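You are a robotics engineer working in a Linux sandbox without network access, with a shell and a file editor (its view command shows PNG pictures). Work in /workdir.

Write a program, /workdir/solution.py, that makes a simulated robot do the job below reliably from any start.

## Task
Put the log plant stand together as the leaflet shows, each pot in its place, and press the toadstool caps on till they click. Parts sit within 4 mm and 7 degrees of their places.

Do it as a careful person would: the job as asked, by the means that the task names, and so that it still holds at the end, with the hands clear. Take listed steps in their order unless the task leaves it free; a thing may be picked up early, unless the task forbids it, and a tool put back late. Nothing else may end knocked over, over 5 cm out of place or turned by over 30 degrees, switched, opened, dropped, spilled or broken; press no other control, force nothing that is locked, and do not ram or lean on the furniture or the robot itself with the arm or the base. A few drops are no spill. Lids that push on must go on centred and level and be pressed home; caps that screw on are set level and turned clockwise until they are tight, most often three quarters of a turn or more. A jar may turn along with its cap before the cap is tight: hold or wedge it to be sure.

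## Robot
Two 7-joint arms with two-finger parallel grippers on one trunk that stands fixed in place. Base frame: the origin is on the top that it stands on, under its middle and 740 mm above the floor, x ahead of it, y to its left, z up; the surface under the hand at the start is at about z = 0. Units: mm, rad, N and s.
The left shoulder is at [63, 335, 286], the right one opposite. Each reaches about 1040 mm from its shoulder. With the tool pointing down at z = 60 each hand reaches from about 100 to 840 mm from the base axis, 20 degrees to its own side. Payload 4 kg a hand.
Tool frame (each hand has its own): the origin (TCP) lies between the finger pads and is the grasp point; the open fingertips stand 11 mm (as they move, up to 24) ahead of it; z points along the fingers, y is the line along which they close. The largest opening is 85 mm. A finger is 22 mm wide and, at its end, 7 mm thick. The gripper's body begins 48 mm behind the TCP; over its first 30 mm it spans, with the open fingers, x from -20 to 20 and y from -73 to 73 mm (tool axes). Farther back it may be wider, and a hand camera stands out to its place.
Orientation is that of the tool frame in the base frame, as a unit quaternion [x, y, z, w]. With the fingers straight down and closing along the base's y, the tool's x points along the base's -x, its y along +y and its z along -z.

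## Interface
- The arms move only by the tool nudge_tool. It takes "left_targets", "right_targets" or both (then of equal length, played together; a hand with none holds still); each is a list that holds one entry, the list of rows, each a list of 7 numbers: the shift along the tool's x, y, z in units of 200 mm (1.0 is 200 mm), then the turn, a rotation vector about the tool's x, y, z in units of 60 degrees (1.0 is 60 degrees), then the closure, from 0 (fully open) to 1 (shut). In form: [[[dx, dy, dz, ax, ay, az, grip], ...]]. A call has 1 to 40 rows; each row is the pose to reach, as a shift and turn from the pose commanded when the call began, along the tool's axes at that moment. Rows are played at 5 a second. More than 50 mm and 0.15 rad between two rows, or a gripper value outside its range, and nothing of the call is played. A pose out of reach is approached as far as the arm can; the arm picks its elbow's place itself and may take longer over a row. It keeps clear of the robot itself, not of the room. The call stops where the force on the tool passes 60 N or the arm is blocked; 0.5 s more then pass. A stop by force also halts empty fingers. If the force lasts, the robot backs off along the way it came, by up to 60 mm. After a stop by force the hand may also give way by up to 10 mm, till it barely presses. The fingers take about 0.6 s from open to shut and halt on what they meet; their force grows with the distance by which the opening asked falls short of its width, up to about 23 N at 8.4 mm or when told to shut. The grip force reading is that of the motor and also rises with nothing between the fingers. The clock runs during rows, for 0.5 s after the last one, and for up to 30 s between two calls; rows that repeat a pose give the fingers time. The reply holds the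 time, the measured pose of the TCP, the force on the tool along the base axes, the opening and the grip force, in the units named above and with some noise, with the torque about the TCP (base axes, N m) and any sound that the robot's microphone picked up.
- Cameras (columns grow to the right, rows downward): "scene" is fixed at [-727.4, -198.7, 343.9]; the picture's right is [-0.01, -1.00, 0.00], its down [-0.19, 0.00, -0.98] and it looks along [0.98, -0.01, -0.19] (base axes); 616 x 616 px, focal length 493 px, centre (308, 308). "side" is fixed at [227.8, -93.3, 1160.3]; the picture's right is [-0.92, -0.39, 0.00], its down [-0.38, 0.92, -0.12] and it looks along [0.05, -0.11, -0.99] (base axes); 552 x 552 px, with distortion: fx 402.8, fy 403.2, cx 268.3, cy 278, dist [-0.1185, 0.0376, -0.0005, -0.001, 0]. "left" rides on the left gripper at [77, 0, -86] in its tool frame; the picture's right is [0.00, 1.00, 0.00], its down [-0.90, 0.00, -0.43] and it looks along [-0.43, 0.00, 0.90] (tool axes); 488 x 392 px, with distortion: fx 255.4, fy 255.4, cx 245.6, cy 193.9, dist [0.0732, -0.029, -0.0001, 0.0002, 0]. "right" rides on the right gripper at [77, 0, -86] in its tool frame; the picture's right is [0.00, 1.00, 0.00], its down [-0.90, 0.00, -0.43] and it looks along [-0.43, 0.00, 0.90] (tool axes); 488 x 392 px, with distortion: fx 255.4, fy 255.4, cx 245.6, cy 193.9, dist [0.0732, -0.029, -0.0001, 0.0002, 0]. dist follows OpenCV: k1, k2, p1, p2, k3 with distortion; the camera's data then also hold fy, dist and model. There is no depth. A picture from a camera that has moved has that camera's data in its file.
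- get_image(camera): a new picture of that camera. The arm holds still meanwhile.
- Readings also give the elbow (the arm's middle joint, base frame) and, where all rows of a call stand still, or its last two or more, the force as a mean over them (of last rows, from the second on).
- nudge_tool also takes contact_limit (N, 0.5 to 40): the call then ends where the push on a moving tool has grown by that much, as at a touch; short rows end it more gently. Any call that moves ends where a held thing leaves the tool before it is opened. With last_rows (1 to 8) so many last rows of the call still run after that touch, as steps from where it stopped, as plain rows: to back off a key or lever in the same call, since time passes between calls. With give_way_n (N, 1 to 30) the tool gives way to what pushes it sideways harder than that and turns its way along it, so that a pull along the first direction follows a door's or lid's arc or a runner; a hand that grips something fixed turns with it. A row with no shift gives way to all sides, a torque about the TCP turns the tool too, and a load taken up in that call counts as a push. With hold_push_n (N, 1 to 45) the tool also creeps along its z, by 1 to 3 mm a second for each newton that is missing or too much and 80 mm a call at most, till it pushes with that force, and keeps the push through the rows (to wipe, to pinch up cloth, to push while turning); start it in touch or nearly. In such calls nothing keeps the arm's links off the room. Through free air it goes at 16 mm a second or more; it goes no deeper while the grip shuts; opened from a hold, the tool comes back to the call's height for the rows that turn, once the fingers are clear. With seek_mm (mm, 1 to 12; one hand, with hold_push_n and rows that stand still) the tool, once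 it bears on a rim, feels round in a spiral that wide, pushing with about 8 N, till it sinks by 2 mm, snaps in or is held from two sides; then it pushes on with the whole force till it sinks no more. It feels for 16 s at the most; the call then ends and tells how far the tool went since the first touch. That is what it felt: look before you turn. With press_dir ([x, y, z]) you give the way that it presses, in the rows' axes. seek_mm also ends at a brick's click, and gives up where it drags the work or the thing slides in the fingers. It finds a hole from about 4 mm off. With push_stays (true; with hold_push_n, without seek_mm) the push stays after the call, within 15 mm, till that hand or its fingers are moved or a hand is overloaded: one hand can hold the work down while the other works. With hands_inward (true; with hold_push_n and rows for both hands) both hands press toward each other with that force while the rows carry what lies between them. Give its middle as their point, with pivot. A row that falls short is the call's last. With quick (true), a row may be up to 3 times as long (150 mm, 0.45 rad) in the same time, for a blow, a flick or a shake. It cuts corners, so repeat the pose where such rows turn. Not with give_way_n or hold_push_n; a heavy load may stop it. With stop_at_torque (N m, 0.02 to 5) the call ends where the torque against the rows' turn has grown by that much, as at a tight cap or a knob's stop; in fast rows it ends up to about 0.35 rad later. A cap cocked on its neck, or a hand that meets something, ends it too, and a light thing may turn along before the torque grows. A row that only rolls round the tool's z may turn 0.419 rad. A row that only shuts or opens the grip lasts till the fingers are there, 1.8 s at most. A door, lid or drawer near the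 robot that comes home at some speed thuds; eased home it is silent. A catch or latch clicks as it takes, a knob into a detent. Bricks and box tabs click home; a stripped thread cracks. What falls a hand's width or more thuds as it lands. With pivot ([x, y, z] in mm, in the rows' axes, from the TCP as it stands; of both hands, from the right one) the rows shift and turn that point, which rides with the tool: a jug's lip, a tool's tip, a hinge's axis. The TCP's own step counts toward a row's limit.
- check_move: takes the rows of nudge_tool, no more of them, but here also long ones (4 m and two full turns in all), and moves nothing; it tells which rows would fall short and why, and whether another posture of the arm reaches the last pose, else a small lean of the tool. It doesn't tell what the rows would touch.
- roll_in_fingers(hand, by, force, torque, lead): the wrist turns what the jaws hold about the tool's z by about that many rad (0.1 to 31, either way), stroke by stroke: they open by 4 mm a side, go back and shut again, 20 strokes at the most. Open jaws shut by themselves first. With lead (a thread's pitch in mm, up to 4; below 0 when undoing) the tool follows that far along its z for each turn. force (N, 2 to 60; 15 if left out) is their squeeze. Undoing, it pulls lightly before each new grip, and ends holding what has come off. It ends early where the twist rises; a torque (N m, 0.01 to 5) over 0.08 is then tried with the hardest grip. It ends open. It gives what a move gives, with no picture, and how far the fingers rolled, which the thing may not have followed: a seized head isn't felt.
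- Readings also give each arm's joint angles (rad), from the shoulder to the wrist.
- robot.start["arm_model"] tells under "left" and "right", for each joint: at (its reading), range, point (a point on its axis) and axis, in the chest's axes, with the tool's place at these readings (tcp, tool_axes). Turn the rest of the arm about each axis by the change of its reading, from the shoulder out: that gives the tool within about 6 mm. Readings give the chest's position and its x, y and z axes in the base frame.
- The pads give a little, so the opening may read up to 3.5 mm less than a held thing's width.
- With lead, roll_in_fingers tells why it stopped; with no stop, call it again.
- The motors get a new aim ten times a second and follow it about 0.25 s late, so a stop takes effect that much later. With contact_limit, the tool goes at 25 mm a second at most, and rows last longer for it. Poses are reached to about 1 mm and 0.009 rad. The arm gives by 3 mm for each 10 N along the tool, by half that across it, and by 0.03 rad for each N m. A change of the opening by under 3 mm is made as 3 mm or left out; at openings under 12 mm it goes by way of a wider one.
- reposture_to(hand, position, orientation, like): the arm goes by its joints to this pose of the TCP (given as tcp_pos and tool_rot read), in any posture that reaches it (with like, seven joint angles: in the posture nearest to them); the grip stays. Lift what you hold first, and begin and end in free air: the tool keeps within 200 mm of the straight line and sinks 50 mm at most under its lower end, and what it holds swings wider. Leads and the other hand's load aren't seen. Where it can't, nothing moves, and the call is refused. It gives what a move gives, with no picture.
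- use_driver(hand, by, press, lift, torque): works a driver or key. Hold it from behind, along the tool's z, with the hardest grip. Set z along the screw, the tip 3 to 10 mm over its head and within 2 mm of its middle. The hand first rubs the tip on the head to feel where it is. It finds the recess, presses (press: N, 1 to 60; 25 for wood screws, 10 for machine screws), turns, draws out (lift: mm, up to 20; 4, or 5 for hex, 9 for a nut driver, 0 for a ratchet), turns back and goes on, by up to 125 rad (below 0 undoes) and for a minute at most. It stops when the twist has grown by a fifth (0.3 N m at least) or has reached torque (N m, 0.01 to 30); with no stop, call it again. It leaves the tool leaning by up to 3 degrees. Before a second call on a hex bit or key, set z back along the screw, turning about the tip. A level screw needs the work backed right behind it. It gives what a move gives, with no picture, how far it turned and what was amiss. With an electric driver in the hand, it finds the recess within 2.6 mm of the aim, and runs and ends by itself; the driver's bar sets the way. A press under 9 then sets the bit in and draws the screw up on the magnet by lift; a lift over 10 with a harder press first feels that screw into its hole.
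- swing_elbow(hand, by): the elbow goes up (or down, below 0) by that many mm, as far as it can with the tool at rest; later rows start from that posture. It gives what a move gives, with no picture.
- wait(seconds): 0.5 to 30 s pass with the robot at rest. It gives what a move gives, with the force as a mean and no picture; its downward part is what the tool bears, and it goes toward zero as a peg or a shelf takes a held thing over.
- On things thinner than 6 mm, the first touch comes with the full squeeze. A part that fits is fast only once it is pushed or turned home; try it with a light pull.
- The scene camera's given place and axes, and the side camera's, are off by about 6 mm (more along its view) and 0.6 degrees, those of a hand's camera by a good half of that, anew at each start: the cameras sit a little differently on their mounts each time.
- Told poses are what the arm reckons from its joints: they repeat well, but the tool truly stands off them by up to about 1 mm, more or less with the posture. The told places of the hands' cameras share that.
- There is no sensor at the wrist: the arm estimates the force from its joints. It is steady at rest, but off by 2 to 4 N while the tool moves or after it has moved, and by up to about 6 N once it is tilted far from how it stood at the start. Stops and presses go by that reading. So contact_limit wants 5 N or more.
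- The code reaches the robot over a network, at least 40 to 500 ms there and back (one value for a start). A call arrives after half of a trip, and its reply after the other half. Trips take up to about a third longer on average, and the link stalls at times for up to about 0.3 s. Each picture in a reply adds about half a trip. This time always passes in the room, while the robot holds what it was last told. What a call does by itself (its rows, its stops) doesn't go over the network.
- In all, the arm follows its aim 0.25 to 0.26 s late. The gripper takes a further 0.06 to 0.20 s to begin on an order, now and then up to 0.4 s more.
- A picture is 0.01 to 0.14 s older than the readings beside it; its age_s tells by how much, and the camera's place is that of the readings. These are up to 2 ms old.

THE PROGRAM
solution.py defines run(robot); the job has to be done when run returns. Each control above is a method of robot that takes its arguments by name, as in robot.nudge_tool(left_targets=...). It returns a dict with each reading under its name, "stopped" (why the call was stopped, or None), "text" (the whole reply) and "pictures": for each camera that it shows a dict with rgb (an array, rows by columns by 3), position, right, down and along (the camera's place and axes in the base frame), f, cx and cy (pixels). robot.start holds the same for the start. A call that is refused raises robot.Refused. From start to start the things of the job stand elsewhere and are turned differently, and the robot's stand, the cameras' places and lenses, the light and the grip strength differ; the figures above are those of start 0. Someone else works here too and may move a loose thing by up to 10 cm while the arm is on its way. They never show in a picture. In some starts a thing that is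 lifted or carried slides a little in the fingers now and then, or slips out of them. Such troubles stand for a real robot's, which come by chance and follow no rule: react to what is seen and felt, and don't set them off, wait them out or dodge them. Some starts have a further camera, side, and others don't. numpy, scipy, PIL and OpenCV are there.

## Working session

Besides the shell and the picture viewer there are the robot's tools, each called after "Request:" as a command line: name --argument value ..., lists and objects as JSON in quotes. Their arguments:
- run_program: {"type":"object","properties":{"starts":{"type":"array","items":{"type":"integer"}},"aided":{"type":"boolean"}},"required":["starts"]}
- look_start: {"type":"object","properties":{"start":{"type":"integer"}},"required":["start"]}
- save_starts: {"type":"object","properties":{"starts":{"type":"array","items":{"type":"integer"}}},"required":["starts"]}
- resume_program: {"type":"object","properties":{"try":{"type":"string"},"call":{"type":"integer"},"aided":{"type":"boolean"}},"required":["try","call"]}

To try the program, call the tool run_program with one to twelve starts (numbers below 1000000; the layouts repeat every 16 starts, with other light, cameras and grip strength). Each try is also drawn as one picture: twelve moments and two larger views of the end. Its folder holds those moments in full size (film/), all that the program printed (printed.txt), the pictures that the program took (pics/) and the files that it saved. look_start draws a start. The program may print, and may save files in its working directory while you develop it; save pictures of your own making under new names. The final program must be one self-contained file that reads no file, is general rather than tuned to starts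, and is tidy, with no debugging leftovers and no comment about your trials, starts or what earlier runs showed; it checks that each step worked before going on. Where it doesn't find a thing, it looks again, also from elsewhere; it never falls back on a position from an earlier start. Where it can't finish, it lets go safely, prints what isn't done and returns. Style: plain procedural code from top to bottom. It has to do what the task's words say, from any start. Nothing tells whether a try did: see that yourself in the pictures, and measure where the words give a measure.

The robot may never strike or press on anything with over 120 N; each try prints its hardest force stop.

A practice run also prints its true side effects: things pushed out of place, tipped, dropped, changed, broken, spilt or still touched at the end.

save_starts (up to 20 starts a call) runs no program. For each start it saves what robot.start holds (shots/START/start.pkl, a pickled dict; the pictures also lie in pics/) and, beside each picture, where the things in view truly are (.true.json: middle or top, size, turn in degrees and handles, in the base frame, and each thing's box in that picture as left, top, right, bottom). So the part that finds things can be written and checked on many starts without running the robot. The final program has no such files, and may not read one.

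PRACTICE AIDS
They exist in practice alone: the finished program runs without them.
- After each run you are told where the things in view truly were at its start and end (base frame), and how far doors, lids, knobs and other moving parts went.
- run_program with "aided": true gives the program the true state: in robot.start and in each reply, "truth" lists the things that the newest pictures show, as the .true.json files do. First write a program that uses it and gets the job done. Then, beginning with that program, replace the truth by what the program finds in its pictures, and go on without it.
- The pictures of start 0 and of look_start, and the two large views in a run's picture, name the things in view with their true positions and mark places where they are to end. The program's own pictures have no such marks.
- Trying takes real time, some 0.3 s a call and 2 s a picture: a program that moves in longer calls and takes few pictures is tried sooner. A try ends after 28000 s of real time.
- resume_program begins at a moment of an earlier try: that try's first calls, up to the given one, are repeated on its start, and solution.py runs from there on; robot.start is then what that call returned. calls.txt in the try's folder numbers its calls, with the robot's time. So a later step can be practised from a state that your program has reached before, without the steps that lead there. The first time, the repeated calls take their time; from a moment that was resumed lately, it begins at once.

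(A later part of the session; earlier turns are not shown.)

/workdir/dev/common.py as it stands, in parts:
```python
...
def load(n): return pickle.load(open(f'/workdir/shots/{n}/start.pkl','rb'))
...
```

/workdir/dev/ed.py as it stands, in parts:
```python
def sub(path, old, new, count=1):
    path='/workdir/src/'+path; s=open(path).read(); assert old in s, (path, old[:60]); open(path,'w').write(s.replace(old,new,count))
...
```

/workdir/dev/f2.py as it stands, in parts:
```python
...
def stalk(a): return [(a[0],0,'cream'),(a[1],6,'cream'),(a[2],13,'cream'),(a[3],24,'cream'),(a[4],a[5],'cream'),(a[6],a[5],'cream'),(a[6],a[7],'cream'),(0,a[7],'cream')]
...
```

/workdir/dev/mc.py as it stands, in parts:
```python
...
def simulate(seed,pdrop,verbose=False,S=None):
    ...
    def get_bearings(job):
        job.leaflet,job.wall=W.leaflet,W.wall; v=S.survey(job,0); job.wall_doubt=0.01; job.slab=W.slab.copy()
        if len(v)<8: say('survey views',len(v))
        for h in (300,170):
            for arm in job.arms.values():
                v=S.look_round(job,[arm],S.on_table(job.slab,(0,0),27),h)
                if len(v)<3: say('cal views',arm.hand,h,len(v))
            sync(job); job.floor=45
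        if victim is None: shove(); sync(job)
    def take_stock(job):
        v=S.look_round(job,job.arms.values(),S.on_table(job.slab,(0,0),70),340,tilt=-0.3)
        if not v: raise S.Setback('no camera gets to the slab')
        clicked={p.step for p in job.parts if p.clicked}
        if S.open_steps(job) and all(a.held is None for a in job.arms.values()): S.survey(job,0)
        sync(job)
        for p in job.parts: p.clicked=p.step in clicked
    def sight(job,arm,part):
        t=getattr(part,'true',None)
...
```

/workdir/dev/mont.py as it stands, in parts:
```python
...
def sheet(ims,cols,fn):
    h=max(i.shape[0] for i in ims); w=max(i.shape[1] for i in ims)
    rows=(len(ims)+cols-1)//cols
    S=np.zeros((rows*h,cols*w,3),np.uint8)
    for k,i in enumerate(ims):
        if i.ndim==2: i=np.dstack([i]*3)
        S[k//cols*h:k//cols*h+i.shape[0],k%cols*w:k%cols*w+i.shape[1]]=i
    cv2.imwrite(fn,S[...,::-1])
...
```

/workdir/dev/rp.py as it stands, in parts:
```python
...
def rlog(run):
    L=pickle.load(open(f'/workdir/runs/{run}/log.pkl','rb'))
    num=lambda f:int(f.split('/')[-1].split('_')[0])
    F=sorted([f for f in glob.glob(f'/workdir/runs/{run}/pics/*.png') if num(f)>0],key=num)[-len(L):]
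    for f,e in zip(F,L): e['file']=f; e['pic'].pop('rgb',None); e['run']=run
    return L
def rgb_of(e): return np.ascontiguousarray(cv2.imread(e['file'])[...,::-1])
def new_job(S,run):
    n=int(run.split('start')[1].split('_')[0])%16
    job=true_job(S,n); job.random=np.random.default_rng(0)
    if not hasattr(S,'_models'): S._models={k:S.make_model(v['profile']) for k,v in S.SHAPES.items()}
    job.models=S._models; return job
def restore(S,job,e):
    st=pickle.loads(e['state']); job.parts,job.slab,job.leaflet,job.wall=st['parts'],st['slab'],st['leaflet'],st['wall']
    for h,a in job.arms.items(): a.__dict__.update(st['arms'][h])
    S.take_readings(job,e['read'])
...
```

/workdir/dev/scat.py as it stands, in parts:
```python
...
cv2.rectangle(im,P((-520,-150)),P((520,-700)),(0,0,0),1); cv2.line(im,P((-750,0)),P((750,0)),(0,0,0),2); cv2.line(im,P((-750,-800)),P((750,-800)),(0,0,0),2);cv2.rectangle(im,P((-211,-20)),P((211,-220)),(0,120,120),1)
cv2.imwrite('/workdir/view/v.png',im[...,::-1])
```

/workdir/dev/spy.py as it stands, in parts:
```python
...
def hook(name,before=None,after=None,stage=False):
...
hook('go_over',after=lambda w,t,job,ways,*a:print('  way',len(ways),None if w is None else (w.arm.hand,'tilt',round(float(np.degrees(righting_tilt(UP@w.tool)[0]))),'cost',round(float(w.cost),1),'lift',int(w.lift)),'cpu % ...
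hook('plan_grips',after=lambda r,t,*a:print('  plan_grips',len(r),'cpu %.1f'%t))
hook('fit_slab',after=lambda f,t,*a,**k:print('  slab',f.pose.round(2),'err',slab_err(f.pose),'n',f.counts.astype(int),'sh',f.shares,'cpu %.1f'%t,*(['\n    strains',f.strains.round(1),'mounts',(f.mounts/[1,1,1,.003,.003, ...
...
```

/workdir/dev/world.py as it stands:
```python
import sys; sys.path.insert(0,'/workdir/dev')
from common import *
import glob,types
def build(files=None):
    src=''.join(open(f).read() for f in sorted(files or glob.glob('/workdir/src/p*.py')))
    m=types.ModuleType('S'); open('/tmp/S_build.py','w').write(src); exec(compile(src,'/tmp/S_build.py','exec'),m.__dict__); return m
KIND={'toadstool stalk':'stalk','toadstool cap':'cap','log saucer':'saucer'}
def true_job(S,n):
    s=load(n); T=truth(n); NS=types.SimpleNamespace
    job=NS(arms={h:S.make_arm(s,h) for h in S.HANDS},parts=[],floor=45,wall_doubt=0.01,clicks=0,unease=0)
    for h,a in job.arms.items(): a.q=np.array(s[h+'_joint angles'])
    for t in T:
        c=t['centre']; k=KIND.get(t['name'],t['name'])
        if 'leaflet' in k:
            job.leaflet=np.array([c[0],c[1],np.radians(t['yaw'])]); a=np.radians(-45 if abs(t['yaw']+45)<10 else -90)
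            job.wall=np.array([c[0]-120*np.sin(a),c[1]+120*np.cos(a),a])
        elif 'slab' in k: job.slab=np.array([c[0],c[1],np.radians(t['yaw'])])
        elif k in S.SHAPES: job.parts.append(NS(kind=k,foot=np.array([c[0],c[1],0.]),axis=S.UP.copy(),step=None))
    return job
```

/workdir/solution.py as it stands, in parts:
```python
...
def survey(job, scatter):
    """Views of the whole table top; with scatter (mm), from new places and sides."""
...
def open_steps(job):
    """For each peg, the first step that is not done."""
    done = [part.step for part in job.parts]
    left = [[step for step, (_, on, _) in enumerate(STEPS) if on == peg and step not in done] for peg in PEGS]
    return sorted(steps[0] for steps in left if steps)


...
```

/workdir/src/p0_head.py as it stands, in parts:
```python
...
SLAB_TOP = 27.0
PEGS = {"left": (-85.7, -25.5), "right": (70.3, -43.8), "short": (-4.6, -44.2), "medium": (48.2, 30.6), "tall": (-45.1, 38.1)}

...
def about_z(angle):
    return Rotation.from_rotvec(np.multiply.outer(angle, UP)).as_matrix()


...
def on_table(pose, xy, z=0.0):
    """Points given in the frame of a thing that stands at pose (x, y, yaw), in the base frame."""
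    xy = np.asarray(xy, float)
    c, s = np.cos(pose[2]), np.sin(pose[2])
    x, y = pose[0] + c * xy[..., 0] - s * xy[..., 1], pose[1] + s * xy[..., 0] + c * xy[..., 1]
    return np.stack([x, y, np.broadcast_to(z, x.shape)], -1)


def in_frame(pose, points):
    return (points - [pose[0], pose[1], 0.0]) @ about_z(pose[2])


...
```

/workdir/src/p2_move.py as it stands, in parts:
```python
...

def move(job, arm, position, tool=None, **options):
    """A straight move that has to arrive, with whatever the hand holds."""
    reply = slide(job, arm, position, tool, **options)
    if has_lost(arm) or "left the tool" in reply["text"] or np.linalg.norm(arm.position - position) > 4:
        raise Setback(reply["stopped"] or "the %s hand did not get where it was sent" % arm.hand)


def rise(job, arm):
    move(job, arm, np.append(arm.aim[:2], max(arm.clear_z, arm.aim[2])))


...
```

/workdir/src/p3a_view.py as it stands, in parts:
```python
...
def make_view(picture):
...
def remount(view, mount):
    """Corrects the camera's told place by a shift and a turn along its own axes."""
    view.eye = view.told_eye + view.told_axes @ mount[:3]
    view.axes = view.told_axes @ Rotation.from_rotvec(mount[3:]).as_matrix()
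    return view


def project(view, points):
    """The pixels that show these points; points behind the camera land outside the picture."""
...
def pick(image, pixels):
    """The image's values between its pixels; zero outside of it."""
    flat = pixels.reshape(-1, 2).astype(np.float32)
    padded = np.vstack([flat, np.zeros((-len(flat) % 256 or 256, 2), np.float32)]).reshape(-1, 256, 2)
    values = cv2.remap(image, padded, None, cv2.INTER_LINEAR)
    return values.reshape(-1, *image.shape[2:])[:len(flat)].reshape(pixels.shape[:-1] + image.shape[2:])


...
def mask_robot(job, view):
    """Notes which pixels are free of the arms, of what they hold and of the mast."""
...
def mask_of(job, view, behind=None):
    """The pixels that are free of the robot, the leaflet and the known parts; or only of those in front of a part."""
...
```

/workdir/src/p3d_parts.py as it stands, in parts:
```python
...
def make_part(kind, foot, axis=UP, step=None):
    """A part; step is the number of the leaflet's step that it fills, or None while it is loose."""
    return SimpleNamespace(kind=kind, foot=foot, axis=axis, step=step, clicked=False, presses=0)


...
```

```bash
cd /workdir/dev; cat > k2.py <<'E'
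from rp import *
import os
S=build(); R=[]
for run in sorted(os.listdir('/workdir/runs')):
    if not run.startswith(tuple(sys.argv[1:])) or not os.path.exists(f'/workdir/runs/{run}/log.pkl'): continue
    L=pickle.load(open(f'/workdir/runs/{run}/log.pkl','rb'))
    for i in range(2,len(L)-1):
        e=L[i]
        if not(e['tag']=='seat' and L[i-1]['tag']=='seat' and L[i-2]['tag']!='seat' and L[i+1]['tag']=='seat'): continue
        st=pickle.loads(e['state']); h=e['cam']; held=st['arms'][h]['held']
        if held is None or held.kind!='cap': continue
        p0=np.array(e['read'][h+'_tcp_pos']); p1=np.array(L[i+1]['read'][h+'_tcp_pos']); rot=S.Rotation.from_quat(e['read'][h+'_tool_rot']).as_matrix()
        near=lambda name,T:min([t for t in T if name in t['name']],key=lambda t:np.linalg.norm(np.array(t['centre'][:2])-p0[:2]))
        cap=near('cap',e['truth']); sl=near('slab',e['truth'])
        try: stalk=near('stalk',e['truth']+L[i-1]['truth'])
        except ValueError: continue
        pose=np.array([*sl['centre'][:2],np.radians(sl['yaw'])]); sf=S.in_frame(pose,np.array(stalk['centre']))
        off=np.array(cap['centre'])+p1-p0-stalk['centre']; z=off[2]; off[2]=0
        print(run,h,'stalk in slab',sf[:2].round(1),'tilt',stalk['tilt'],'off',off[:2].round(1),'|%.1f|'%np.hypot(*off[:2]),'slab fr',(off@S.about_z(pose[2]))[:2].round(1),'tool fr',(off@rot)[:2].round(1),'dz %.1f'%z,'MISS' if z>27 else '')
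E
python k2.py 011 013 015
```

```text
011_start10 left stalk in slab [-85.6 -24.5] tilt 0 off [0.8 0.4] |0.9| slab fr [-0.4  0.8] tool fr [-0.8  0.4] dz 26.0 
011_start10 left stalk in slab [ 69.8 -43.8] tilt 0 off [-0.3 -1. ] |1.0| slab fr [ 1.  -0.3] tool fr [1. 0.] dz 23.9 
011_start11 right stalk in slab [-85.4 -25. ] tilt 0 off [0.5 0.2] |0.5| slab fr [-0.3  0.4] tool fr [ 0.4 -0.3] dz 25.5 
011_start11 left stalk in slab [ 69.6 -43.5] tilt 0 off [-1.1 -0.1] |1.1| slab fr [ 0.4 -1. ] tool fr [-0.1 -1.1] dz 24.8 
011_start2 left stalk in slab [-85.8 -24.4] tilt 0 off [ 0.2 -1.2] |1.2| slab fr [ 0.9 -0.8] tool fr [0.5 1.1] dz 25.9 
011_start2 left stalk in slab [ 69.3 -44.3] tilt 0 off [ 1.5 -0.9] |1.7| slab fr [1.7 0.2] tool fr [1.2 1.3] dz 30.1 MISS
011_start3 right stalk in slab [-86.1 -24.5] tilt 0 off [ 0.5 -0.5] |0.7| slab fr [ 0.7 -0. ] tool fr [-0.4  0.6] dz 25.8 
011_start3 left stalk in slab [ 70.6 -44.6] tilt 0 off [ 1.  -0.5] |1.1| slab fr [1.1 0.3] tool fr [ 1.1 -0.1] dz 25.0 
011_start4 left stalk in slab [-85.6 -26.2] tilt 0 off [ 0.6 -0.3] |0.7| slab fr [0.6 0.2] tool fr [-0.4 -0.6] dz 25.2 
011_start4 left stalk in slab [ 70.  -43.1] tilt 0 off [0.4 0.1] |0.4| slab fr [0.2 0.4] tool fr [-0.2 -0.4] dz 25.5 
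011_start5 right stalk in slab [-84.9 -25.5] tilt 0 off [-0.1 -0.3] |0.3| slab fr [ 0.1 -0.3] tool fr [-0.3  0.1] dz 25.3 
011_start5 right stalk in slab [ 70.7 -43.8] tilt 0 off [1.1 1.4] |1.8| slab fr [-0.2  1.8] tool fr [ 1.6 -0.7] dz 25.8 
011_start6 left stalk in slab [-85.3 -26.5] tilt 0 off [ 0.1 -1.5] |1.5| slab fr [0.9 1.2] tool fr [0.8 1.2] dz 29.0 MISS
011_start7 left stalk in slab [ 70.7 -43.5] tilt 0 off [ 1.1 -0.1] |1.1| slab fr [ 0.9 -0.7] tool fr [ 1.  -0.5] dz 25.2 
011_start8 left stalk in slab [-85.1 -26. ] tilt 0 off [0.3 0.4] |0.5| slab fr [-0.1  0.5] tool fr [ 0.4 -0.3] dz 25.2 
011_start8 left stalk in slab [ 71.4 -42.8] tilt 0 off [-0.3  0.3] |0.4| slab fr [-0.4  0. ] tool fr [ 0.2 -0.4] dz 25.6 
011_start9 left stalk in slab [-85.9 -25.5] tilt 0 off [ 0.2 -0.9] |0.9| slab fr [ 0.8 -0.4] tool fr [-0.   0.9] dz 25.7 
011_start9 left stalk in slab [ 69.4 -44.6] tilt 0 off [ 1.9 -0.4] |1.9| slab fr [1.5 1.2] tool fr [1.1 1.6] dz 25.1 
015_start32 left stalk in slab [-84.9 -25.5] tilt 0 off [-0.5 -0.4] |0.6| slab fr [-0.1 -0.6] tool fr [ 0.2 -0.6] dz 25.4 
015_start32 left stalk in slab [ 70.7 -43.8] tilt 0 off [-0.4 -0.5] |0.6| slab fr [ 0.1 -0.6] tool fr [ 0.1 -0.6] dz 29.6 MISS
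015_start33 left stalk in slab [-86. -25.] tilt 0 off [-0.7 -1.7] |1.8| slab fr [ 1.7 -0.7] tool fr [ 1.8 -0.2] dz 27.0 
015_start33 left stalk in slab [-86. -25.] tilt 0 off [-0.1 -0.9] |0.9| slab fr [ 0.9 -0.1] tool fr [-0.1 -0.9] dz 25.6 
015_start33 left stalk in slab [ 70. -43.] tilt 0 off [-0.3 -1.3] |1.3| slab fr [ 1.3 -0.3] tool fr [-0.7 -1.1] dz 25.0 
015_start34 left stalk in slab [-85.6 -26. ] tilt 0 off [ 0.7 -1.1] |1.3| slab fr [ 1.3 -0.3] tool fr [-0.9 -0.9] dz 25.3 
015_start34 left stalk in slab [ 70.6 -44.1] tilt 0 off [-0.6  0.1] |0.6| slab fr [-0.5 -0.3] tool fr [ 0.5 -0.4] dz 25.5 
015_start37 right stalk in slab [-85.1 -24.8] tilt 0 off [-0.6 -0.2] |0.6| slab fr [-0.3 -0.6] tool fr [-0.5 -0.4] dz 25.2 
015_start37 right stalk in slab [ 70.8 -43.3] tilt 0 off [1. 1.] |1.4| slab fr [-0.   1.4] tool fr [ 1.3 -0.4] dz 24.8 
015_start38 left stalk in slab [-85.3 -26.5] tilt 0 off [ 0.  -0.7] |0.7| slab fr [0.5 0.5] tool fr [0.3 0.6] dz 25.3 
015_start41 left stalk in slab [-85.6 -24.6] tilt 0 off [-0.2  0. ] |0.2| slab fr [-0.1 -0.2] tool fr [0.2 0.1] dz 29.9 MISS
015_start41 left stalk in slab [ 69.4 -44.6] tilt 0 off [-0.1  0.2] |0.2| slab fr [-0.2  0. ] tool fr [0.2 0. ] dz 24.9 
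015_start44 right stalk in slab [-85.4 -26. ] tilt 0 off [1.2 0.6] |1.3| slab fr [-1.3  0.3] tool fr [1.1 0.7] dz 25.9 
015_start44 right stalk in slab [ 70.6 -43.1] tilt 0 off [-1.3  1.9] |2.3| slab fr [-0.2 -2.3] tool fr [-0.4  2.3] dz 30.5 MISS
015_start45 left stalk in slab [-85.6 -24.7] tilt 0 off [-0.4 -0.6] |0.7| slab fr [-0.1  0.7] tool fr [ 0.6 -0.3] dz 24.9 
015_start45 left stalk in slab [ 70.7 -43.8] tilt 0 off [-0.4 -0.5] |0.6| slab fr [-0.1  0.6] tool fr [ 0.6 -0.2] dz 25.4 
015_start46 left stalk in slab [-86.3 -25.5] tilt 0 off [ 0.5 -2.4] |2.5| slab fr [ 2.1 -1.3] tool fr [ 0.8 -2.3] dz 31.0 MISS
015_start46 left stalk in slab [ 70.  -43.1] tilt 0 off [0.8 0.1] |0.8| slab fr [0.5 0.6] tool fr [0.3 0.7] dz 25.4 
015_start47 left stalk in slab [-85.3 -24.7] tilt 0 off [1.8 0.4] |1.8| slab fr [ 1.7 -0.8] tool fr [1.5 1. ] dz 30.4 MISS
015_start47 left stalk in slab [ 70.9 -44. ] tilt 0 off [-0.4 -0.1] |0.4| slab fr [-0.4  0.2] tool fr [0.4 0.2] dz 25.6 
```

```bash
cd /workdir/dev; python - <<'E'
from ed import *
sub('p2_move.py','np.linalg.norm(arm.position - position) > 4:','np.linalg.norm(arm.position - position) > leeway:')
sub('p2_move.py','def move(job, arm, position, tool=None, **options):','def move(job, arm, position, tool=None, leeway=4, **options):')
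sub('p2_move.py','max(arm.clear_z, arm.aim[2])))','max(arm.clear_z, arm.aim[2])), leeway=10)')
sub('p0_head.py','PEGS = {"left": (-85.7, -25.5), "right": (70.3, -43.8), "short": (-4.6, -44.2), "medium": (48.2, 30.6), "tall": (-45.1, 38.1)}',
 'PEGS = {"left": (-86.0, -25.4), "right": (69.9, -43.8), "short": (-4.9, -44.2), "medium": (47.9, 30.6), "tall": (-45.4, 38.1)}')
s=open('mc.py').read()
s=s.replace("v=S.survey(job,0); job.wall_doubt=0.01; job.slab=W.slab.copy()\n        if len(v)<8: say('survey views',len(v))","job.wall_doubt=0.01; job.slab=W.slab.copy()")
s=s.replace("        if S.open_steps(job) and all(a.held is None for a in job.arms.values()): S.survey(job,0)\n","")
s=s.replace("        for p in job.parts: p.clicked=p.step in clicked","        for p in job.parts: p.clicked=p.step in clicked\n        job.vain_searches=9")
open('mc.py','w').write(s)
s=open('spy.py').read()
s=s.replace("hook('plan_grips'","hook('least_seen',after=lambda r,t,*a:print('  least_seen',r[0].round(),'%.2f'%r[1]))\nhook('plan_grips'")
open('spy.py','w').write(s)
E
bash mcs.sh 0.1 3 4; cd ..; cat src/p*.py dev/spy.py > solution.py; python -c "import solution"
```

```text
OK   3 t 555 cpu 15 minc 20 paths 0/58 DROP 0 SETDOWN 0 PUSH 0 Setback: no 0 Setback: there 0 NEAR 0 UNREACHED 0 SLAB 1
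OK   4 t 791 cpu 21 minc 9 paths 0/81 DROP 3 SETDOWN 3 PUSH 0 Setback: no 1 Setback: there 0 NEAR 0 UNREACHED 0 SLAB 1
```

Request:
run_program --starts '[49,51,52,53,54,55,56,58,59,63]' --aided true

```text
start 49: the program ran to its end; ended at 578 s after 443 calls; force stops 0; side effects: none; picture: runs/016_start49/film.png
truly, at the start (base frame, mm): trunk slab middle [322.0, -192.0, 22.0], turned -90.0 degrees; tall log middle [142.0, -97.0, 60.0], turned -47.0 degrees; log saucer middle [174.0, -324.0, 11.0], turned 79.0 degrees; orange pot middle [340.0, -400.0, 25.0], turned 70.0 degrees; medium log middle [73.0, -133.0, 42.0], turned -102.0 degrees; log saucer middle [84.0, -521.0, 11.0], turned -117.0 degrees; white pot middle [173.0, -434.0, 25.0], turned 158.0 degrees; short log middle [237.0, -3.0, 25.0], turned -48.0 degrees; log saucer middle [352.0, -529.0, 11.0], turned -73.0 degrees; blue pot middle [479.0, -116.0, 25.0], turned 122.0 degrees; toadstool stalk middle [497.0, -194.0, 22.0], turned -76.0 degrees; toadstool stalk middle [168.0, -157.0, 22.0], turned -11.0 degrees; toadstool cap middle [287.0, 206.0, 10.0], turned 177.0 degrees; toadstool cap middle [518.0, 20.0, 10.0], turned 98.0 degrees; plant stand leaflet middle [625.0, -235.0, 133.0], turned -91.0 degrees; medium cork ring middle [275.0, 345.0, 8.0], turned -90.0 degrees
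truly, at the end (base frame, mm): trunk slab middle [322.0, -192.0, 22.0], turned -90.0 degrees; tall log middle [361.0, -148.0, 87.0], turned -17.0 degrees; log saucer middle [353.0, -240.0, 113.0], turned 124.0 degrees; orange pot middle [360.0, -146.0, 176.0], turned 99.0 degrees; medium log middle [353.0, -240.0, 69.0], turned -57.0 degrees; log saucer middle [361.0, -147.0, 148.0], turned -166.0 degrees; white pot middle [353.0, -240.0, 141.0], turned 113.0 degrees; short log middle [279.0, -187.0, 52.0], turned -61.0 degrees; log saucer middle [278.0, -187.0, 78.0], turned -28.0 degrees; blue pot middle [279.0, -187.0, 106.0], turned 109.0 degrees; toadstool stalk middle [279.0, -262.0, 49.0], turned -105.0 degrees; toadstool stalk middle [297.0, -106.0, 49.0], turned -11.0 degrees; toadstool cap middle [279.0, -262.0, 73.0], turned -3.0 degrees; toadstool cap middle [297.0, -106.0, 73.0], turned 69.0 degrees; plant stand leaflet middle [625.0, -235.0, 133.0], turned -91.0 degrees

start 51: the program ran to its end; ended at 899 s after 527 calls; force stops 0; side effects: none; picture: runs/016_start51/film.png
truly, at the start (base frame, mm): trunk slab middle [276.0, -90.0, 22.0], turned -41.0 degrees; tall log middle [72.0, 143.0, 60.0], turned -151.0 degrees; log saucer middle [391.0, -241.0, 11.0], turned 128.0 degrees; orange pot middle [387.0, 6.0, 25.0], turned 65.0 degrees; medium log middle [-52.0, 200.0, 42.0], turned -9.0 degrees; log saucer middle [162.0, -194.0, 11.0], turned -56.0 degrees; white pot middle [499.0, -160.0, 25.0], turned 85.0 degrees; short log middle [186.0, 67.0, 25.0], turned 102.0 degrees; log saucer middle [605.0, -384.0, 11.0], turned 132.0 degrees; blue pot middle [409.0, -359.0, 25.0], turned -47.0 degrees; toadstool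 stalk middle [516.0, -225.0, 22.0], turned 144.0 degrees; toadstool stalk middle [264.0, 180.0, 22.0], turned 96.0 degrees; toadstool cap middle [219.0, 141.0, 10.0], turned 38.0 degrees; toadstool cap middle [66.0, -91.0, 10.0], turned 28.0 degrees; plant stand leaflet middle [521.0, 82.0, 133.0], turned -46.0 degrees
truly, at the end (base frame, mm): trunk slab middle [276.0, -90.0, 22.0], turned -41.0 degrees; tall log middle [268.0, -32.0, 87.0], turned 165.0 degrees; log saucer middle [243.0, -120.0, 78.0], turned 83.0 degrees; orange pot middle [268.0, -31.0, 176.0], turned 80.0 degrees; medium log middle [332.0, -99.0, 69.0], turned 171.0 degrees; log saucer middle [268.0, -32.0, 148.0], turned -71.0 degrees; white pot middle [331.0, -98.0, 141.0], turned 100.0 degrees; short log middle [244.0, -120.0, 52.0], turned 102.0 degrees; log saucer middle [332.0, -98.0, 113.0], turned -168.0 degrees; blue pot middle [242.0, -120.0, 106.0], turned -17.0 degrees; toadstool stalk middle [195.0, -53.0, 49.0], turned -121.0 degrees; toadstool stalk middle [300.0, -169.0, 49.0], turned -9.0 degrees; toadstool cap middle [299.0, -169.0, 74.0], turned 70.0 degrees; toadstool cap middle [195.0, -53.0, 73.0], turned 46.0 degrees; plant stand leaflet middle [521.0, 82.0, 133.0], turned -46.0 degrees

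start 52: the program ran to its end; ended at 743 s after 458 calls; force stops 0; side effects: none; picture: runs/016_start52/film.png
truly, at the start (base frame, mm): trunk slab middle [293.0, -120.0, 22.0], turned -45.0 degrees; tall log middle [128.0, -231.0, 60.0], turned 164.0 degrees; log saucer middle [281.0, -335.0, 11.0], turned 112.0 degrees; orange pot middle [231.0, -255.0, 25.0], turned 69.0 degrees; medium log middle [235.0, 174.0, 42.0], turned -32.0 degrees; log saucer middle [547.0, -425.0, 11.0], turned -139.0 degrees; white pot middle [682.0, -233.0, 25.0], turned 106.0 degrees; short log middle [247.0, 76.0, 25.0], turned -66.0 degrees; log saucer middle [514.0, -201.0, 11.0], turned 158.0 degrees; blue pot middle [613.0, -365.0, 25.0], turned 18.0 degrees; toadstool stalk middle [188.0, 2.0, 22.0], turned -139.0 degrees; toadstool stalk middle [311.0, 45.0, 22.0], turned 101.0 degrees; toadstool cap middle [117.0, 24.0, 10.0], turned -109.0 degrees; toadstool cap middle [353.0, 10.0, 10.0], turned 143.0 degrees; plant stand leaflet middle [505.0, 77.0, 133.0], turned -48.0 degrees
truly, at the end (base frame, mm): trunk slab middle [293.0, -120.0, 22.0], turned -45.0 degrees; tall log middle [289.0, -61.0, 87.0], turned 164.0 degrees; log saucer middle [288.0, -61.0, 148.0], turned 128.0 degrees; orange pot middle [288.0, -62.0, 176.0], turned 84.0 degrees; medium log middle [349.0, -132.0, 69.0], turned -62.0 degrees; log saucer middle [349.0, -131.0, 113.0], turned -94.0 degrees; white pot middle [349.0, -131.0, 141.0], turned 152.0 degrees; short log middle [259.0, -148.0, 52.0], turned -66.0 degrees; log saucer middle [258.0, -148.0, 78.0], turned 158.0 degrees; blue pot middle [258.0, -146.0, 106.0], turned 93.0 degrees; toadstool stalk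 middle [312.0, -201.0, 49.0], turned -139.0 degrees; toadstool stalk middle [214.0, -78.0, 49.0], turned 86.0 degrees; toadstool cap middle [312.0, -201.0, 73.0], turned -34.0 degrees; toadstool cap middle [214.0, -78.0, 73.0], turned 128.0 degrees; plant stand leaflet middle [505.0, 77.0, 133.0], turned -48.0 degrees

start 53: the program ran to its end; ended at 786 s after 482 calls; force stops 0; side effects: none; picture: runs/016_start53/film.png
truly, at the start (base frame, mm): trunk slab middle [222.0, -190.0, 22.0], turned -45.0 degrees; tall log middle [110.0, -33.0, 60.0], turned -109.0 degrees; log saucer middle [274.0, -404.0, 11.0], turned -168.0 degrees; orange pot middle [431.0, -291.0, 25.0], turned 162.0 degrees; medium log middle [62.0, -236.0, 42.0], turned -28.0 degrees; log saucer middle [355.0, -342.0, 11.0], turned 98.0 degrees; white pot middle [630.0, -290.0, 25.0], turned 108.0 degrees; short log middle [167.0, 64.0, 25.0], turned -153.0 degrees; log saucer middle [520.0, -480.0, 11.0], turned 62.0 degrees; blue pot middle [528.0, -310.0, 25.0], turned -163.0 degrees; toadstool stalk middle [176.0, -346.0, 22.0], turned 19.0 degrees; toadstool stalk middle [358.0, -128.0, 22.0], turned -87.0 degrees; toadstool cap middle [48.0, 80.0, 10.0], turned 123.0 degrees; toadstool cap middle [119.0, 193.0, 10.0], turned 91.0 degrees; plant stand leaflet middle [420.0, 32.0, 133.0], turned -46.0 degrees
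truly, at the end (base frame, mm): trunk slab middle [222.0, -190.0, 22.0], turned -45.0 degrees; tall log middle [218.0, -132.0, 87.0], turned -109.0 degrees; log saucer middle [217.0, -132.0, 148.0], turned 87.0 degrees; orange pot middle [217.0, -131.0, 176.0], turned -153.0 degrees; medium log middle [278.0, -203.0, 69.0], turned 3.0 degrees; log saucer middle [188.0, -218.0, 78.0], turned 53.0 degrees; white pot middle [278.0, -203.0, 141.0], turned 168.0 degrees; short log middle [188.0, -218.0, 52.0], turned -47.0 degrees; log saucer middle [278.0, -204.0, 113.0], turned 122.0 degrees; blue pot middle [187.0, -219.0, 106.0], turned 152.0 degrees; toadstool stalk middle [241.0, -270.0, 49.0], turned -11.0 degrees; toadstool stalk middle [144.0, -148.0, 49.0], turned -117.0 degrees; toadstool cap middle [241.0, -270.0, 74.0], turned 93.0 degrees; toadstool cap middle [144.0, -148.0, 73.0], turned -150.0 degrees; plant stand leaflet middle [420.0, 32.0, 133.0], turned -46.0 degrees

start 54: the program ran to its end; ended at 686 s after 448 calls; force stops 0; side effects: none; picture: runs/016_start54/film.png
truly, at the start (base frame, mm): trunk slab middle [289.0, -276.0, 22.0], turned -139.0 degrees; tall log middle [239.0, -119.0, 60.0], turned -68.0 degrees; log saucer middle [465.0, -376.0, 11.0], turned 7.0 degrees; orange pot middle [509.0, -283.0, 25.0], turned -147.0 degrees; medium log middle [214.0, 53.0, 42.0], turned -41.0 degrees; log saucer middle [345.0, -489.0, 11.0], turned 173.0 degrees; white pot middle [248.0, -578.0, 25.0], turned -169.0 degrees; short log middle [67.0, -89.0, 25.0], turned -42.0 degrees; log saucer middle [589.0, -585.0, 11.0], turned 111.0 degrees; blue pot middle [576.0, -395.0, 25.0], turned -97.0 degrees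; toadstool stalk middle [183.0, -28.0, 22.0], turned 40.0 degrees; toadstool stalk middle [344.0, -85.0, 22.0], turned 88.0 degrees; toadstool cap middle [93.0, 143.0, 10.0], turned -176.0 degrees; toadstool cap middle [146.0, -181.0, 10.0], turned -99.0 degrees; plant stand leaflet middle [505.0, -47.0, 133.0], turned -45.0 degrees
truly, at the end (base frame, mm): trunk slab middle [289.0, -276.0, 22.0], turned -139.0 degrees; tall log middle [348.0, -275.0, 87.0], turned -68.0 degrees; log saucer middle [273.0, -330.0, 113.0], turned 67.0 degrees; orange pot middle [348.0, -274.0, 176.0], turned -147.0 degrees; medium log middle [273.0, -330.0, 69.0], turned -41.0 degrees; log saucer middle [264.0, -239.0, 78.0], turned -142.0 degrees; white pot middle [274.0, -330.0, 141.0], turned -125.0 degrees; short log middle [264.0, -240.0, 52.0], turned 33.0 degrees; log saucer middle [348.0, -274.0, 148.0], turned 171.0 degrees; blue pot middle [264.0, -240.0, 106.0], turned 8.0 degrees; toadstool stalk middle [208.0, -289.0, 49.0], turned 176.0 degrees; toadstool stalk middle [337.0, -200.0, 49.0], turned 89.0 degrees; toadstool cap middle [208.0, -289.0, 74.0], turned -56.0 degrees; toadstool cap middle [337.0, -200.0, 73.0], turned -99.0 degrees; plant stand leaflet middle [505.0, -47.0, 133.0], turned -45.0 degrees

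start 55: the program ran to its end; ended at 760 s after 470 calls; force stops 0; side effects: none; picture: runs/016_start55/film.png
truly, at the start (base frame, mm): trunk slab middle [247.0, -142.0, 22.0], turned 33.0 degrees; tall log middle [239.0, 114.0, 60.0], turned 38.0 degrees; log saucer middle [356.0, -281.0, 11.0], turned -29.0 degrees; orange pot middle [488.0, -550.0, 25.0], turned -119.0 degrees; medium log middle [53.0, 172.0, 42.0], turned -141.0 degrees; log saucer middle [509.0, -183.0, 11.0], turned -78.0 degrees; white pot middle [519.0, -340.0, 25.0], turned -73.0 degrees; short log middle [107.0, 33.0, 25.0], turned -30.0 degrees; log saucer middle [659.0, -400.0, 11.0], turned -118.0 degrees; blue pot middle [659.0, -169.0, 25.0], turned 164.0 degrees; toadstool stalk middle [303.0, 83.0, 22.0], turned -137.0 degrees; toadstool stalk middle [120.0, 112.0, 22.0], turned -88.0 degrees; toadstool cap middle [100.0, -81.0, 10.0], turned 39.0 degrees; toadstool cap middle [175.0, 145.0, 10.0], turned -59.0 degrees; plant stand leaflet middle [497.0, 95.0, 133.0], turned -45.0 degrees
truly, at the end (base frame, mm): trunk slab middle [247.0, -142.0, 22.0], turned 33.0 degrees; tall log middle [189.0, -135.0, 87.0], turned 8.0 degrees; log saucer middle [267.0, -182.0, 78.0], turned -44.0 degrees; orange pot middle [189.0, -135.0, 176.0], turned -14.0 degrees; medium log middle [271.0, -91.0, 69.0], turned -141.0 degrees; log saucer middle [271.0, -91.0, 113.0], turned -93.0 degrees; white pot middle [271.0, -90.0, 141.0], turned -13.0 degrees; short log middle [267.0, -182.0, 52.0], turned -1.0 degrees; log saucer middle [188.0, -134.0, 148.0], turned 17.0 degrees; blue pot middle [268.0, -182.0, 106.0], turned -91.0 degrees; toadstool stalk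 middle [189.0, -211.0, 49.0], turned 72.0 degrees; toadstool stalk middle [330.0, -141.0, 49.0], turned -163.0 degrees; toadstool cap middle [189.0, -211.0, 73.0], turned 69.0 degrees; toadstool cap middle [330.0, -141.0, 74.0], turned -105.0 degrees; plant stand leaflet middle [497.0, 95.0, 133.0], turned -45.0 degrees

start 56: the program ran to its end; ended at 992 s after 588 calls; force stops 0; side effects: none; picture: runs/016_start56/film.png
truly, at the start (base frame, mm): trunk slab middle [306.0, -191.0, 22.0], turned -43.0 degrees; tall log middle [224.0, 171.0, 60.0], turned -75.0 degrees; log saucer middle [466.0, -347.0, 11.0], turned 12.0 degrees; orange pot middle [487.0, -164.0, 25.0], turned 167.0 degrees; medium log middle [83.0, 56.0, 42.0], turned -156.0 degrees; log saucer middle [602.0, -250.0, 11.0], turned -134.0 degrees; white pot middle [728.0, -358.0, 25.0], turned -92.0 degrees; short log middle [132.0, -14.0, 25.0], turned -10.0 degrees; log saucer middle [399.0, -539.0, 11.0], turned 115.0 degrees; blue pot middle [292.0, -428.0, 25.0], turned -77.0 degrees; toadstool stalk middle [69.0, 219.0, 22.0], turned 12.0 degrees; toadstool stalk middle [218.0, -35.0, 22.0], turned 60.0 degrees; toadstool cap middle [258.0, -348.0, 10.0], turned 100.0 degrees; toadstool cap middle [146.0, -124.0, 10.0], turned 51.0 degrees; plant stand leaflet middle [505.0, 24.0, 133.0], turned -45.0 degrees
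truly, at the end (base frame, mm): trunk slab middle [306.0, -191.0, 22.0], turned -43.0 degrees; tall log middle [300.0, -132.0, 87.0], turned -105.0 degrees; log saucer middle [274.0, -220.0, 78.0], turned -48.0 degrees; orange pot middle [300.0, -132.0, 176.0], turned -178.0 degrees; medium log middle [363.0, -201.0, 69.0], turned 159.0 degrees; log saucer middle [300.0, -132.0, 148.0], turned -104.0 degrees; white pot middle [364.0, -200.0, 141.0], turned -37.0 degrees; short log middle [274.0, -220.0, 52.0], turned -10.0 degrees; log saucer middle [363.0, -201.0, 113.0], turned -155.0 degrees; blue pot middle [274.0, -219.0, 106.0], turned 13.0 degrees; toadstool stalk middle [329.0, -271.0, 49.0], turned 132.0 degrees; toadstool stalk middle [226.0, -151.0, 49.0], turned 80.0 degrees; toadstool cap middle [329.0, -271.0, 73.0], turned 99.0 degrees; toadstool cap middle [226.0, -152.0, 74.0], turned 73.0 degrees; plant stand leaflet middle [505.0, 24.0, 133.0], turned -45.0 degrees; large cork ring middle [-180.0, 216.0, 8.0], turned -45.0 degrees

start 58: the program ran to its end; ended at 617 s after 436 calls; force stops 0; side effects: none; picture: runs/016_start58/film.png
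truly, at the start (base frame, mm): trunk slab middle [322.0, -292.0, 22.0], turned -90.0 degrees; tall log middle [474.0, -190.0, 60.0], turned 8.0 degrees; log saucer middle [465.0, -319.0, 11.0], turned 26.0 degrees; orange pot middle [391.0, -475.0, 25.0], turned -146.0 degrees; medium log middle [169.0, -138.0, 42.0], turned 2.0 degrees; log saucer middle [475.0, -633.0, 11.0], turned -179.0 degrees; white pot middle [177.0, -320.0, 25.0], turned -135.0 degrees; short log middle [256.0, -17.0, 25.0], turned 51.0 degrees; log saucer middle [268.0, -661.0, 11.0], turned -98.0 degrees; blue pot middle [304.0, -751.0, 25.0], turned 131.0 degrees; toadstool stalk middle [236.0, -142.0, 22.0], turned 155.0 degrees; toadstool stalk middle [470.0, -101.0, 22.0], turned -17.0 degrees; toadstool cap middle [400.0, -3.0, 10.0], turned 136.0 degrees; toadstool cap middle [387.0, -128.0, 10.0], turned -17.0 degrees; plant stand leaflet middle [624.0, -290.0, 133.0], turned -90.0 degrees
truly, at the end (base frame, mm): trunk slab middle [322.0, -292.0, 22.0], turned -90.0 degrees; tall log middle [361.0, -247.0, 87.0], turned -6.0 degrees; log saucer middle [278.0, -288.0, 78.0], turned 11.0 degrees; orange pot middle [361.0, -246.0, 176.0], turned -116.0 degrees; medium log middle [353.0, -340.0, 69.0], turned 107.0 degrees; log saucer middle [360.0, -247.0, 148.0], turned -120.0 degrees; white pot middle [353.0, -341.0, 141.0], turned -46.0 degrees; short log middle [279.0, -287.0, 52.0], turned 37.0 degrees; log saucer middle [353.0, -340.0, 113.0], turned -53.0 degrees; blue pot middle [279.0, -287.0, 106.0], turned -109.0 degrees; toadstool stalk middle [297.0, -207.0, 49.0], turned 156.0 degrees; toadstool stalk middle [279.0, -362.0, 49.0], turned -62.0 degrees; toadstool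 cap middle [279.0, -362.0, 73.0], turned -149.0 degrees; toadstool cap middle [297.0, -207.0, 73.0], turned -31.0 degrees; plant stand leaflet middle [624.0, -290.0, 133.0], turned -90.0 degrees

start 59: the program ran to its end; ended at 793 s after 526 calls; force stops 0; side effects: none; picture: runs/016_start59/film.png
truly, at the start (base frame, mm): trunk slab middle [315.0, -92.0, 22.0], turned -105.0 degrees; tall log middle [266.0, 118.0, 60.0], turned 173.0 degrees; log saucer middle [252.0, -324.0, 11.0], turned -144.0 degrees; orange pot middle [644.0, -301.0, 25.0], turned -77.0 degrees; medium log middle [184.0, -253.0, 42.0], turned 109.0 degrees; log saucer middle [436.0, -438.0, 11.0], turned 98.0 degrees; white pot middle [428.0, -303.0, 25.0], turned 87.0 degrees; short log middle [274.0, 223.0, 25.0], turned -129.0 degrees; log saucer middle [554.0, -501.0, 11.0], turned -146.0 degrees; blue pot middle [549.0, -177.0, 25.0], turned -143.0 degrees; toadstool stalk middle [34.0, 78.0, 22.0], turned -104.0 degrees; toadstool stalk middle [162.0, 112.0, 22.0], turned -155.0 degrees; toadstool cap middle [53.0, -103.0, 10.0], turned 93.0 degrees; toadstool cap middle [139.0, -8.0, 10.0], turned -59.0 degrees; plant stand leaflet middle [505.0, 95.0, 133.0], turned -45.0 degrees
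truly, at the end (base frame, mm): trunk slab middle [315.0, -92.0, 22.0], turned -105.0 degrees; tall log middle [364.0, -59.0, 87.0], turned 143.0 degrees; log saucer middle [364.0, -59.0, 148.0], turned -129.0 degrees; orange pot middle [363.0, -59.0, 176.0], turned 29.0 degrees; medium log middle [332.0, -147.0, 69.0], turned 109.0 degrees; log saucer middle [274.0, -76.0, 78.0], turned -156.0 degrees; white pot middle [333.0, -145.0, 141.0], turned 102.0 degrees; short log middle [274.0, -76.0, 52.0], turned -159.0 degrees; log saucer middle [332.0, -146.0, 113.0], turned -84.0 degrees; blue pot middle [274.0, -74.0, 106.0], turned -112.0 degrees; toadstool stalk middle [255.0, -148.0, 49.0], turned -104.0 degrees; toadstool stalk middle [313.0, -3.0, 49.0], turned -170.0 degrees; toadstool cap middle [255.0, -149.0, 74.0], turned 127.0 degrees; toadstool cap middle [313.0, -3.0, 73.0], turned -89.0 degrees; plant stand leaflet middle [505.0, 95.0, 133.0], turned -45.0 degrees; large cork ring middle [-180.0, 286.0, 8.0], turned -45.0 degrees

start 63: the program ran to its end; ended at 661 s after 482 calls; force stops 0; side effects: none; picture: runs/016_start63/film.png
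truly, at the start (base frame, mm): trunk slab middle [248.0, -240.0, 22.0], turned 38.0 degrees; tall log middle [210.0, -18.0, 60.0], turned -174.0 degrees; log saucer middle [258.0, -479.0, 11.0], turned -9.0 degrees; orange pot middle [583.0, -475.0, 25.0], turned -16.0 degrees; medium log middle [84.0, 121.0, 42.0], turned 69.0 degrees; log saucer middle [621.0, -260.0, 11.0], turned 40.0 degrees; white pot middle [162.0, -397.0, 25.0], turned 118.0 degrees; short log middle [210.0, 133.0, 25.0], turned 97.0 degrees; log saucer middle [514.0, -415.0, 11.0], turned -48.0 degrees; blue pot middle [589.0, -363.0, 25.0], turned 88.0 degrees; toadstool stalk middle [-21.0, -144.0, 22.0], turned -113.0 degrees; toadstool stalk middle [121.0, 44.0, 22.0], turned -118.0 degrees; toadstool cap middle [101.0, -160.0, 10.0], turned -165.0 degrees; toadstool cap middle [308.0, -59.0, 10.0], turned -114.0 degrees; plant stand leaflet middle [477.0, -10.0, 133.0], turned -44.0 degrees
truly, at the end (base frame, mm): trunk slab middle [248.0, -240.0, 22.0], turned 38.0 degrees; tall log middle [189.0, -237.0, 87.0], turned -144.0 degrees; log saucer middle [271.0, -278.0, 78.0], turned 7.0 degrees; orange pot middle [189.0, -238.0, 176.0], turned 149.0 degrees; medium log middle [268.0, -186.0, 69.0], turned -96.0 degrees; log saucer middle [189.0, -237.0, 148.0], turned 146.0 degrees; white pot middle [269.0, -187.0, 141.0], turned 103.0 degrees; short log middle [271.0, -277.0, 52.0], turned -158.0 degrees; log saucer middle [268.0, -186.0, 113.0], turned -3.0 degrees; blue pot middle [272.0, -278.0, 106.0], turned -151.0 degrees; toadstool stalk middle [196.0, -312.0, 49.0], turned -67.0 degrees; toadstool stalk middle [331.0, -231.0, 49.0], turned -102.0 degrees; toadstool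 cap middle [196.0, -312.0, 73.0], turned -120.0 degrees; toadstool cap middle [331.0, -231.0, 73.0], turned -114.0 degrees; plant stand leaflet middle [477.0, -10.0, 133.0], turned -44.0 degrees
```

```bash
cd /workdir; python dev/sum.py 016; cp -r src src_v5; cat dev/sum.py
```

```text
016_start49 443 577.8 seeks 0 snaps 2 set_down 0 | The plant stand is put together. REAL 568 CPU 48 pics 138 MB 319
016_start51 527 898.5 seeks 1 snaps 2 set_down 0 | The plant stand is put together. REAL 843 CPU 58 pics 161 MB 317
       fetch 3 ('cap', 'right', 63) pic 54 :: Setback: the cap is not where it was
016_start52 458 742.6 seeks 2 snaps 2 set_down 0 | The plant stand is put together. REAL 694 CPU 45 pics 141 MB 323
016_start53 481 785.8 seeks 0 snaps 2 set_down 0 | The plant stand is put together. REAL 690 CPU 50 pics 137 MB 329
       fetch 4 ('short log', 'short', 27) pic 62 :: REFUSED 262 reposture_to it found no way there; nothing moved [ 0.71  0.57 -0.43  2.42 -1.2   1.92 -1.13]
016_start54 448 685.8 seeks 2 snaps 2 set_down 0 | The plant stand is put together. REAL 634 CPU 46 pics 140 MB 322
016_start55 470 760.0 seeks 0 snaps 2 set_down 0 | The plant stand is put together. REAL 713 CPU 49 pics 137 MB 309
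016_start56 588 991.4 seeks 2 snaps 2 set_down 1 | The plant stand is put together. REAL 921 CPU 63 pics 172 MB 325
       seat 11 right pic 125 :: 441 repos r 736.0 [700.3, -315.7, 166.5] F [0.0, 1.6, 3.1] gap 0.0 22.4 0.44   STOP stopped (right hand): the held thing left the tool
       seat 11 right pic 125 :: Setback: the part left the right hand
016_start58 436 616.7 seeks 0 snaps 2 set_down 0 | The plant stand is put together. REAL 572 CPU 45 pics 138 MB 316
016_start59 526 792.6 seeks 0 snaps 2 set_down 0 | The plant stand is put together. REAL 717 CPU 53 pics 160 MB 332
       fetch 12 ('orange pot', 'tall', 151) pic 128 :: Setback: the orange pot is not where it was
016_start63 482 661.1 seeks 1 snaps 2 set_down 0 | The plant stand is put together. REAL 623 CPU 53 pics 138 MB 311
"""summary of runs: python dev/sum.py 011"""
import sys,glob,re,pickle,numpy as np
sys.path.insert(0,'/workdir/dev')
for d in sorted(glob.glob('/workdir/runs/%s_*'%sys.argv[1]),key=lambda d:int(re.findall(r'start(\d+)',d)[0])):
    T=open(d+'/printed.txt').read(); lines=[l for l in T.split('\n') if l]
    calls=open(d+'/calls.txt').read().strip().split('\n')
    print(d.split('/')[-1],calls[-1].split(' s ')[0],'seeks',T.count('seek_mm'),'snaps',T.count('heard: snap'),'set_down',T.count('>> set_down'),'|',*[l for l in lines if l.startswith(('REAL','Not done','The plant'))])
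    pic=''
    for l in lines:
        if l.startswith('>>'): pic=l
        if l.startswith(('Setback','CRASH','REFUSED')) or ('STOP' in l and 'contact' not in l.split('STOP')[1] and 'sank' not in l): print('      ',pic[3:],'::',l.strip()[:200])
```

```bash
cd /workdir/dev; ls ../runs/016_start49; cat > leaf16.py <<'E'
from rp import *
import os
S=build(); ims={}
u,v=np.meshgrid(np.arange(-205,205,0.85),np.arange(305,0,-0.85))
for run in sorted(os.listdir('/workdir/runs'),reverse=True):
    if not run.startswith(('015','016')): continue
    n=int(run.split('start')[1])%16
    if n in ims: continue
    L=rlog(run); job=new_job(S,run); restore(S,job,L[40]); leaf=job.leaflet
    P=S.on_table(leaf,np.stack([u,v/2-100],-1),0.866*v); acc=np.zeros(u.shape+(3,),np.uint8); bestq=np.zeros(u.shape); normal=S.about_z(leaf[2])@[0,-0.866,0.5]
    for e in L[3:]:
        if e['cam'] not in S.HANDS: continue
        restore(S,job,e); p=dict(e['pic'],rgb=np.zeros((392,488,3),np.uint8)); w=S.make_view(p); S.remount(w,job.arms[e['cam']].mount); S.mask_robot(job,w)
        px=S.project(w,P[::8,::8]); d=w.eye-P[::8,::8]; r=np.linalg.norm(d,axis=-1); q=S.pick(S.mask_of(job,w,S.make_part('cap',np.array([*leaf[:2],0]))),px)*np.maximum(d@normal,0)/r**3
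        q=cv2.resize(q,u.shape[::-1]); m=q>bestq*1.3
        if m.mean()>0.01: acc[m]=S.pick(rgb_of(e),S.project(w,P))[m]; bestq[m]=q[m]
    cv2.putText(acc,str(n),(5,25),0,0.8,(255,0,0),2); ims[n]=acc
sheet([ims[k] for k in sorted(ims)],4,'/workdir/view/v.png')
E
python leaf16.py
```

```text
calls.txt
film
film.png
log.pkl
pics
printed.txt
rep.pkl
solution.py
```

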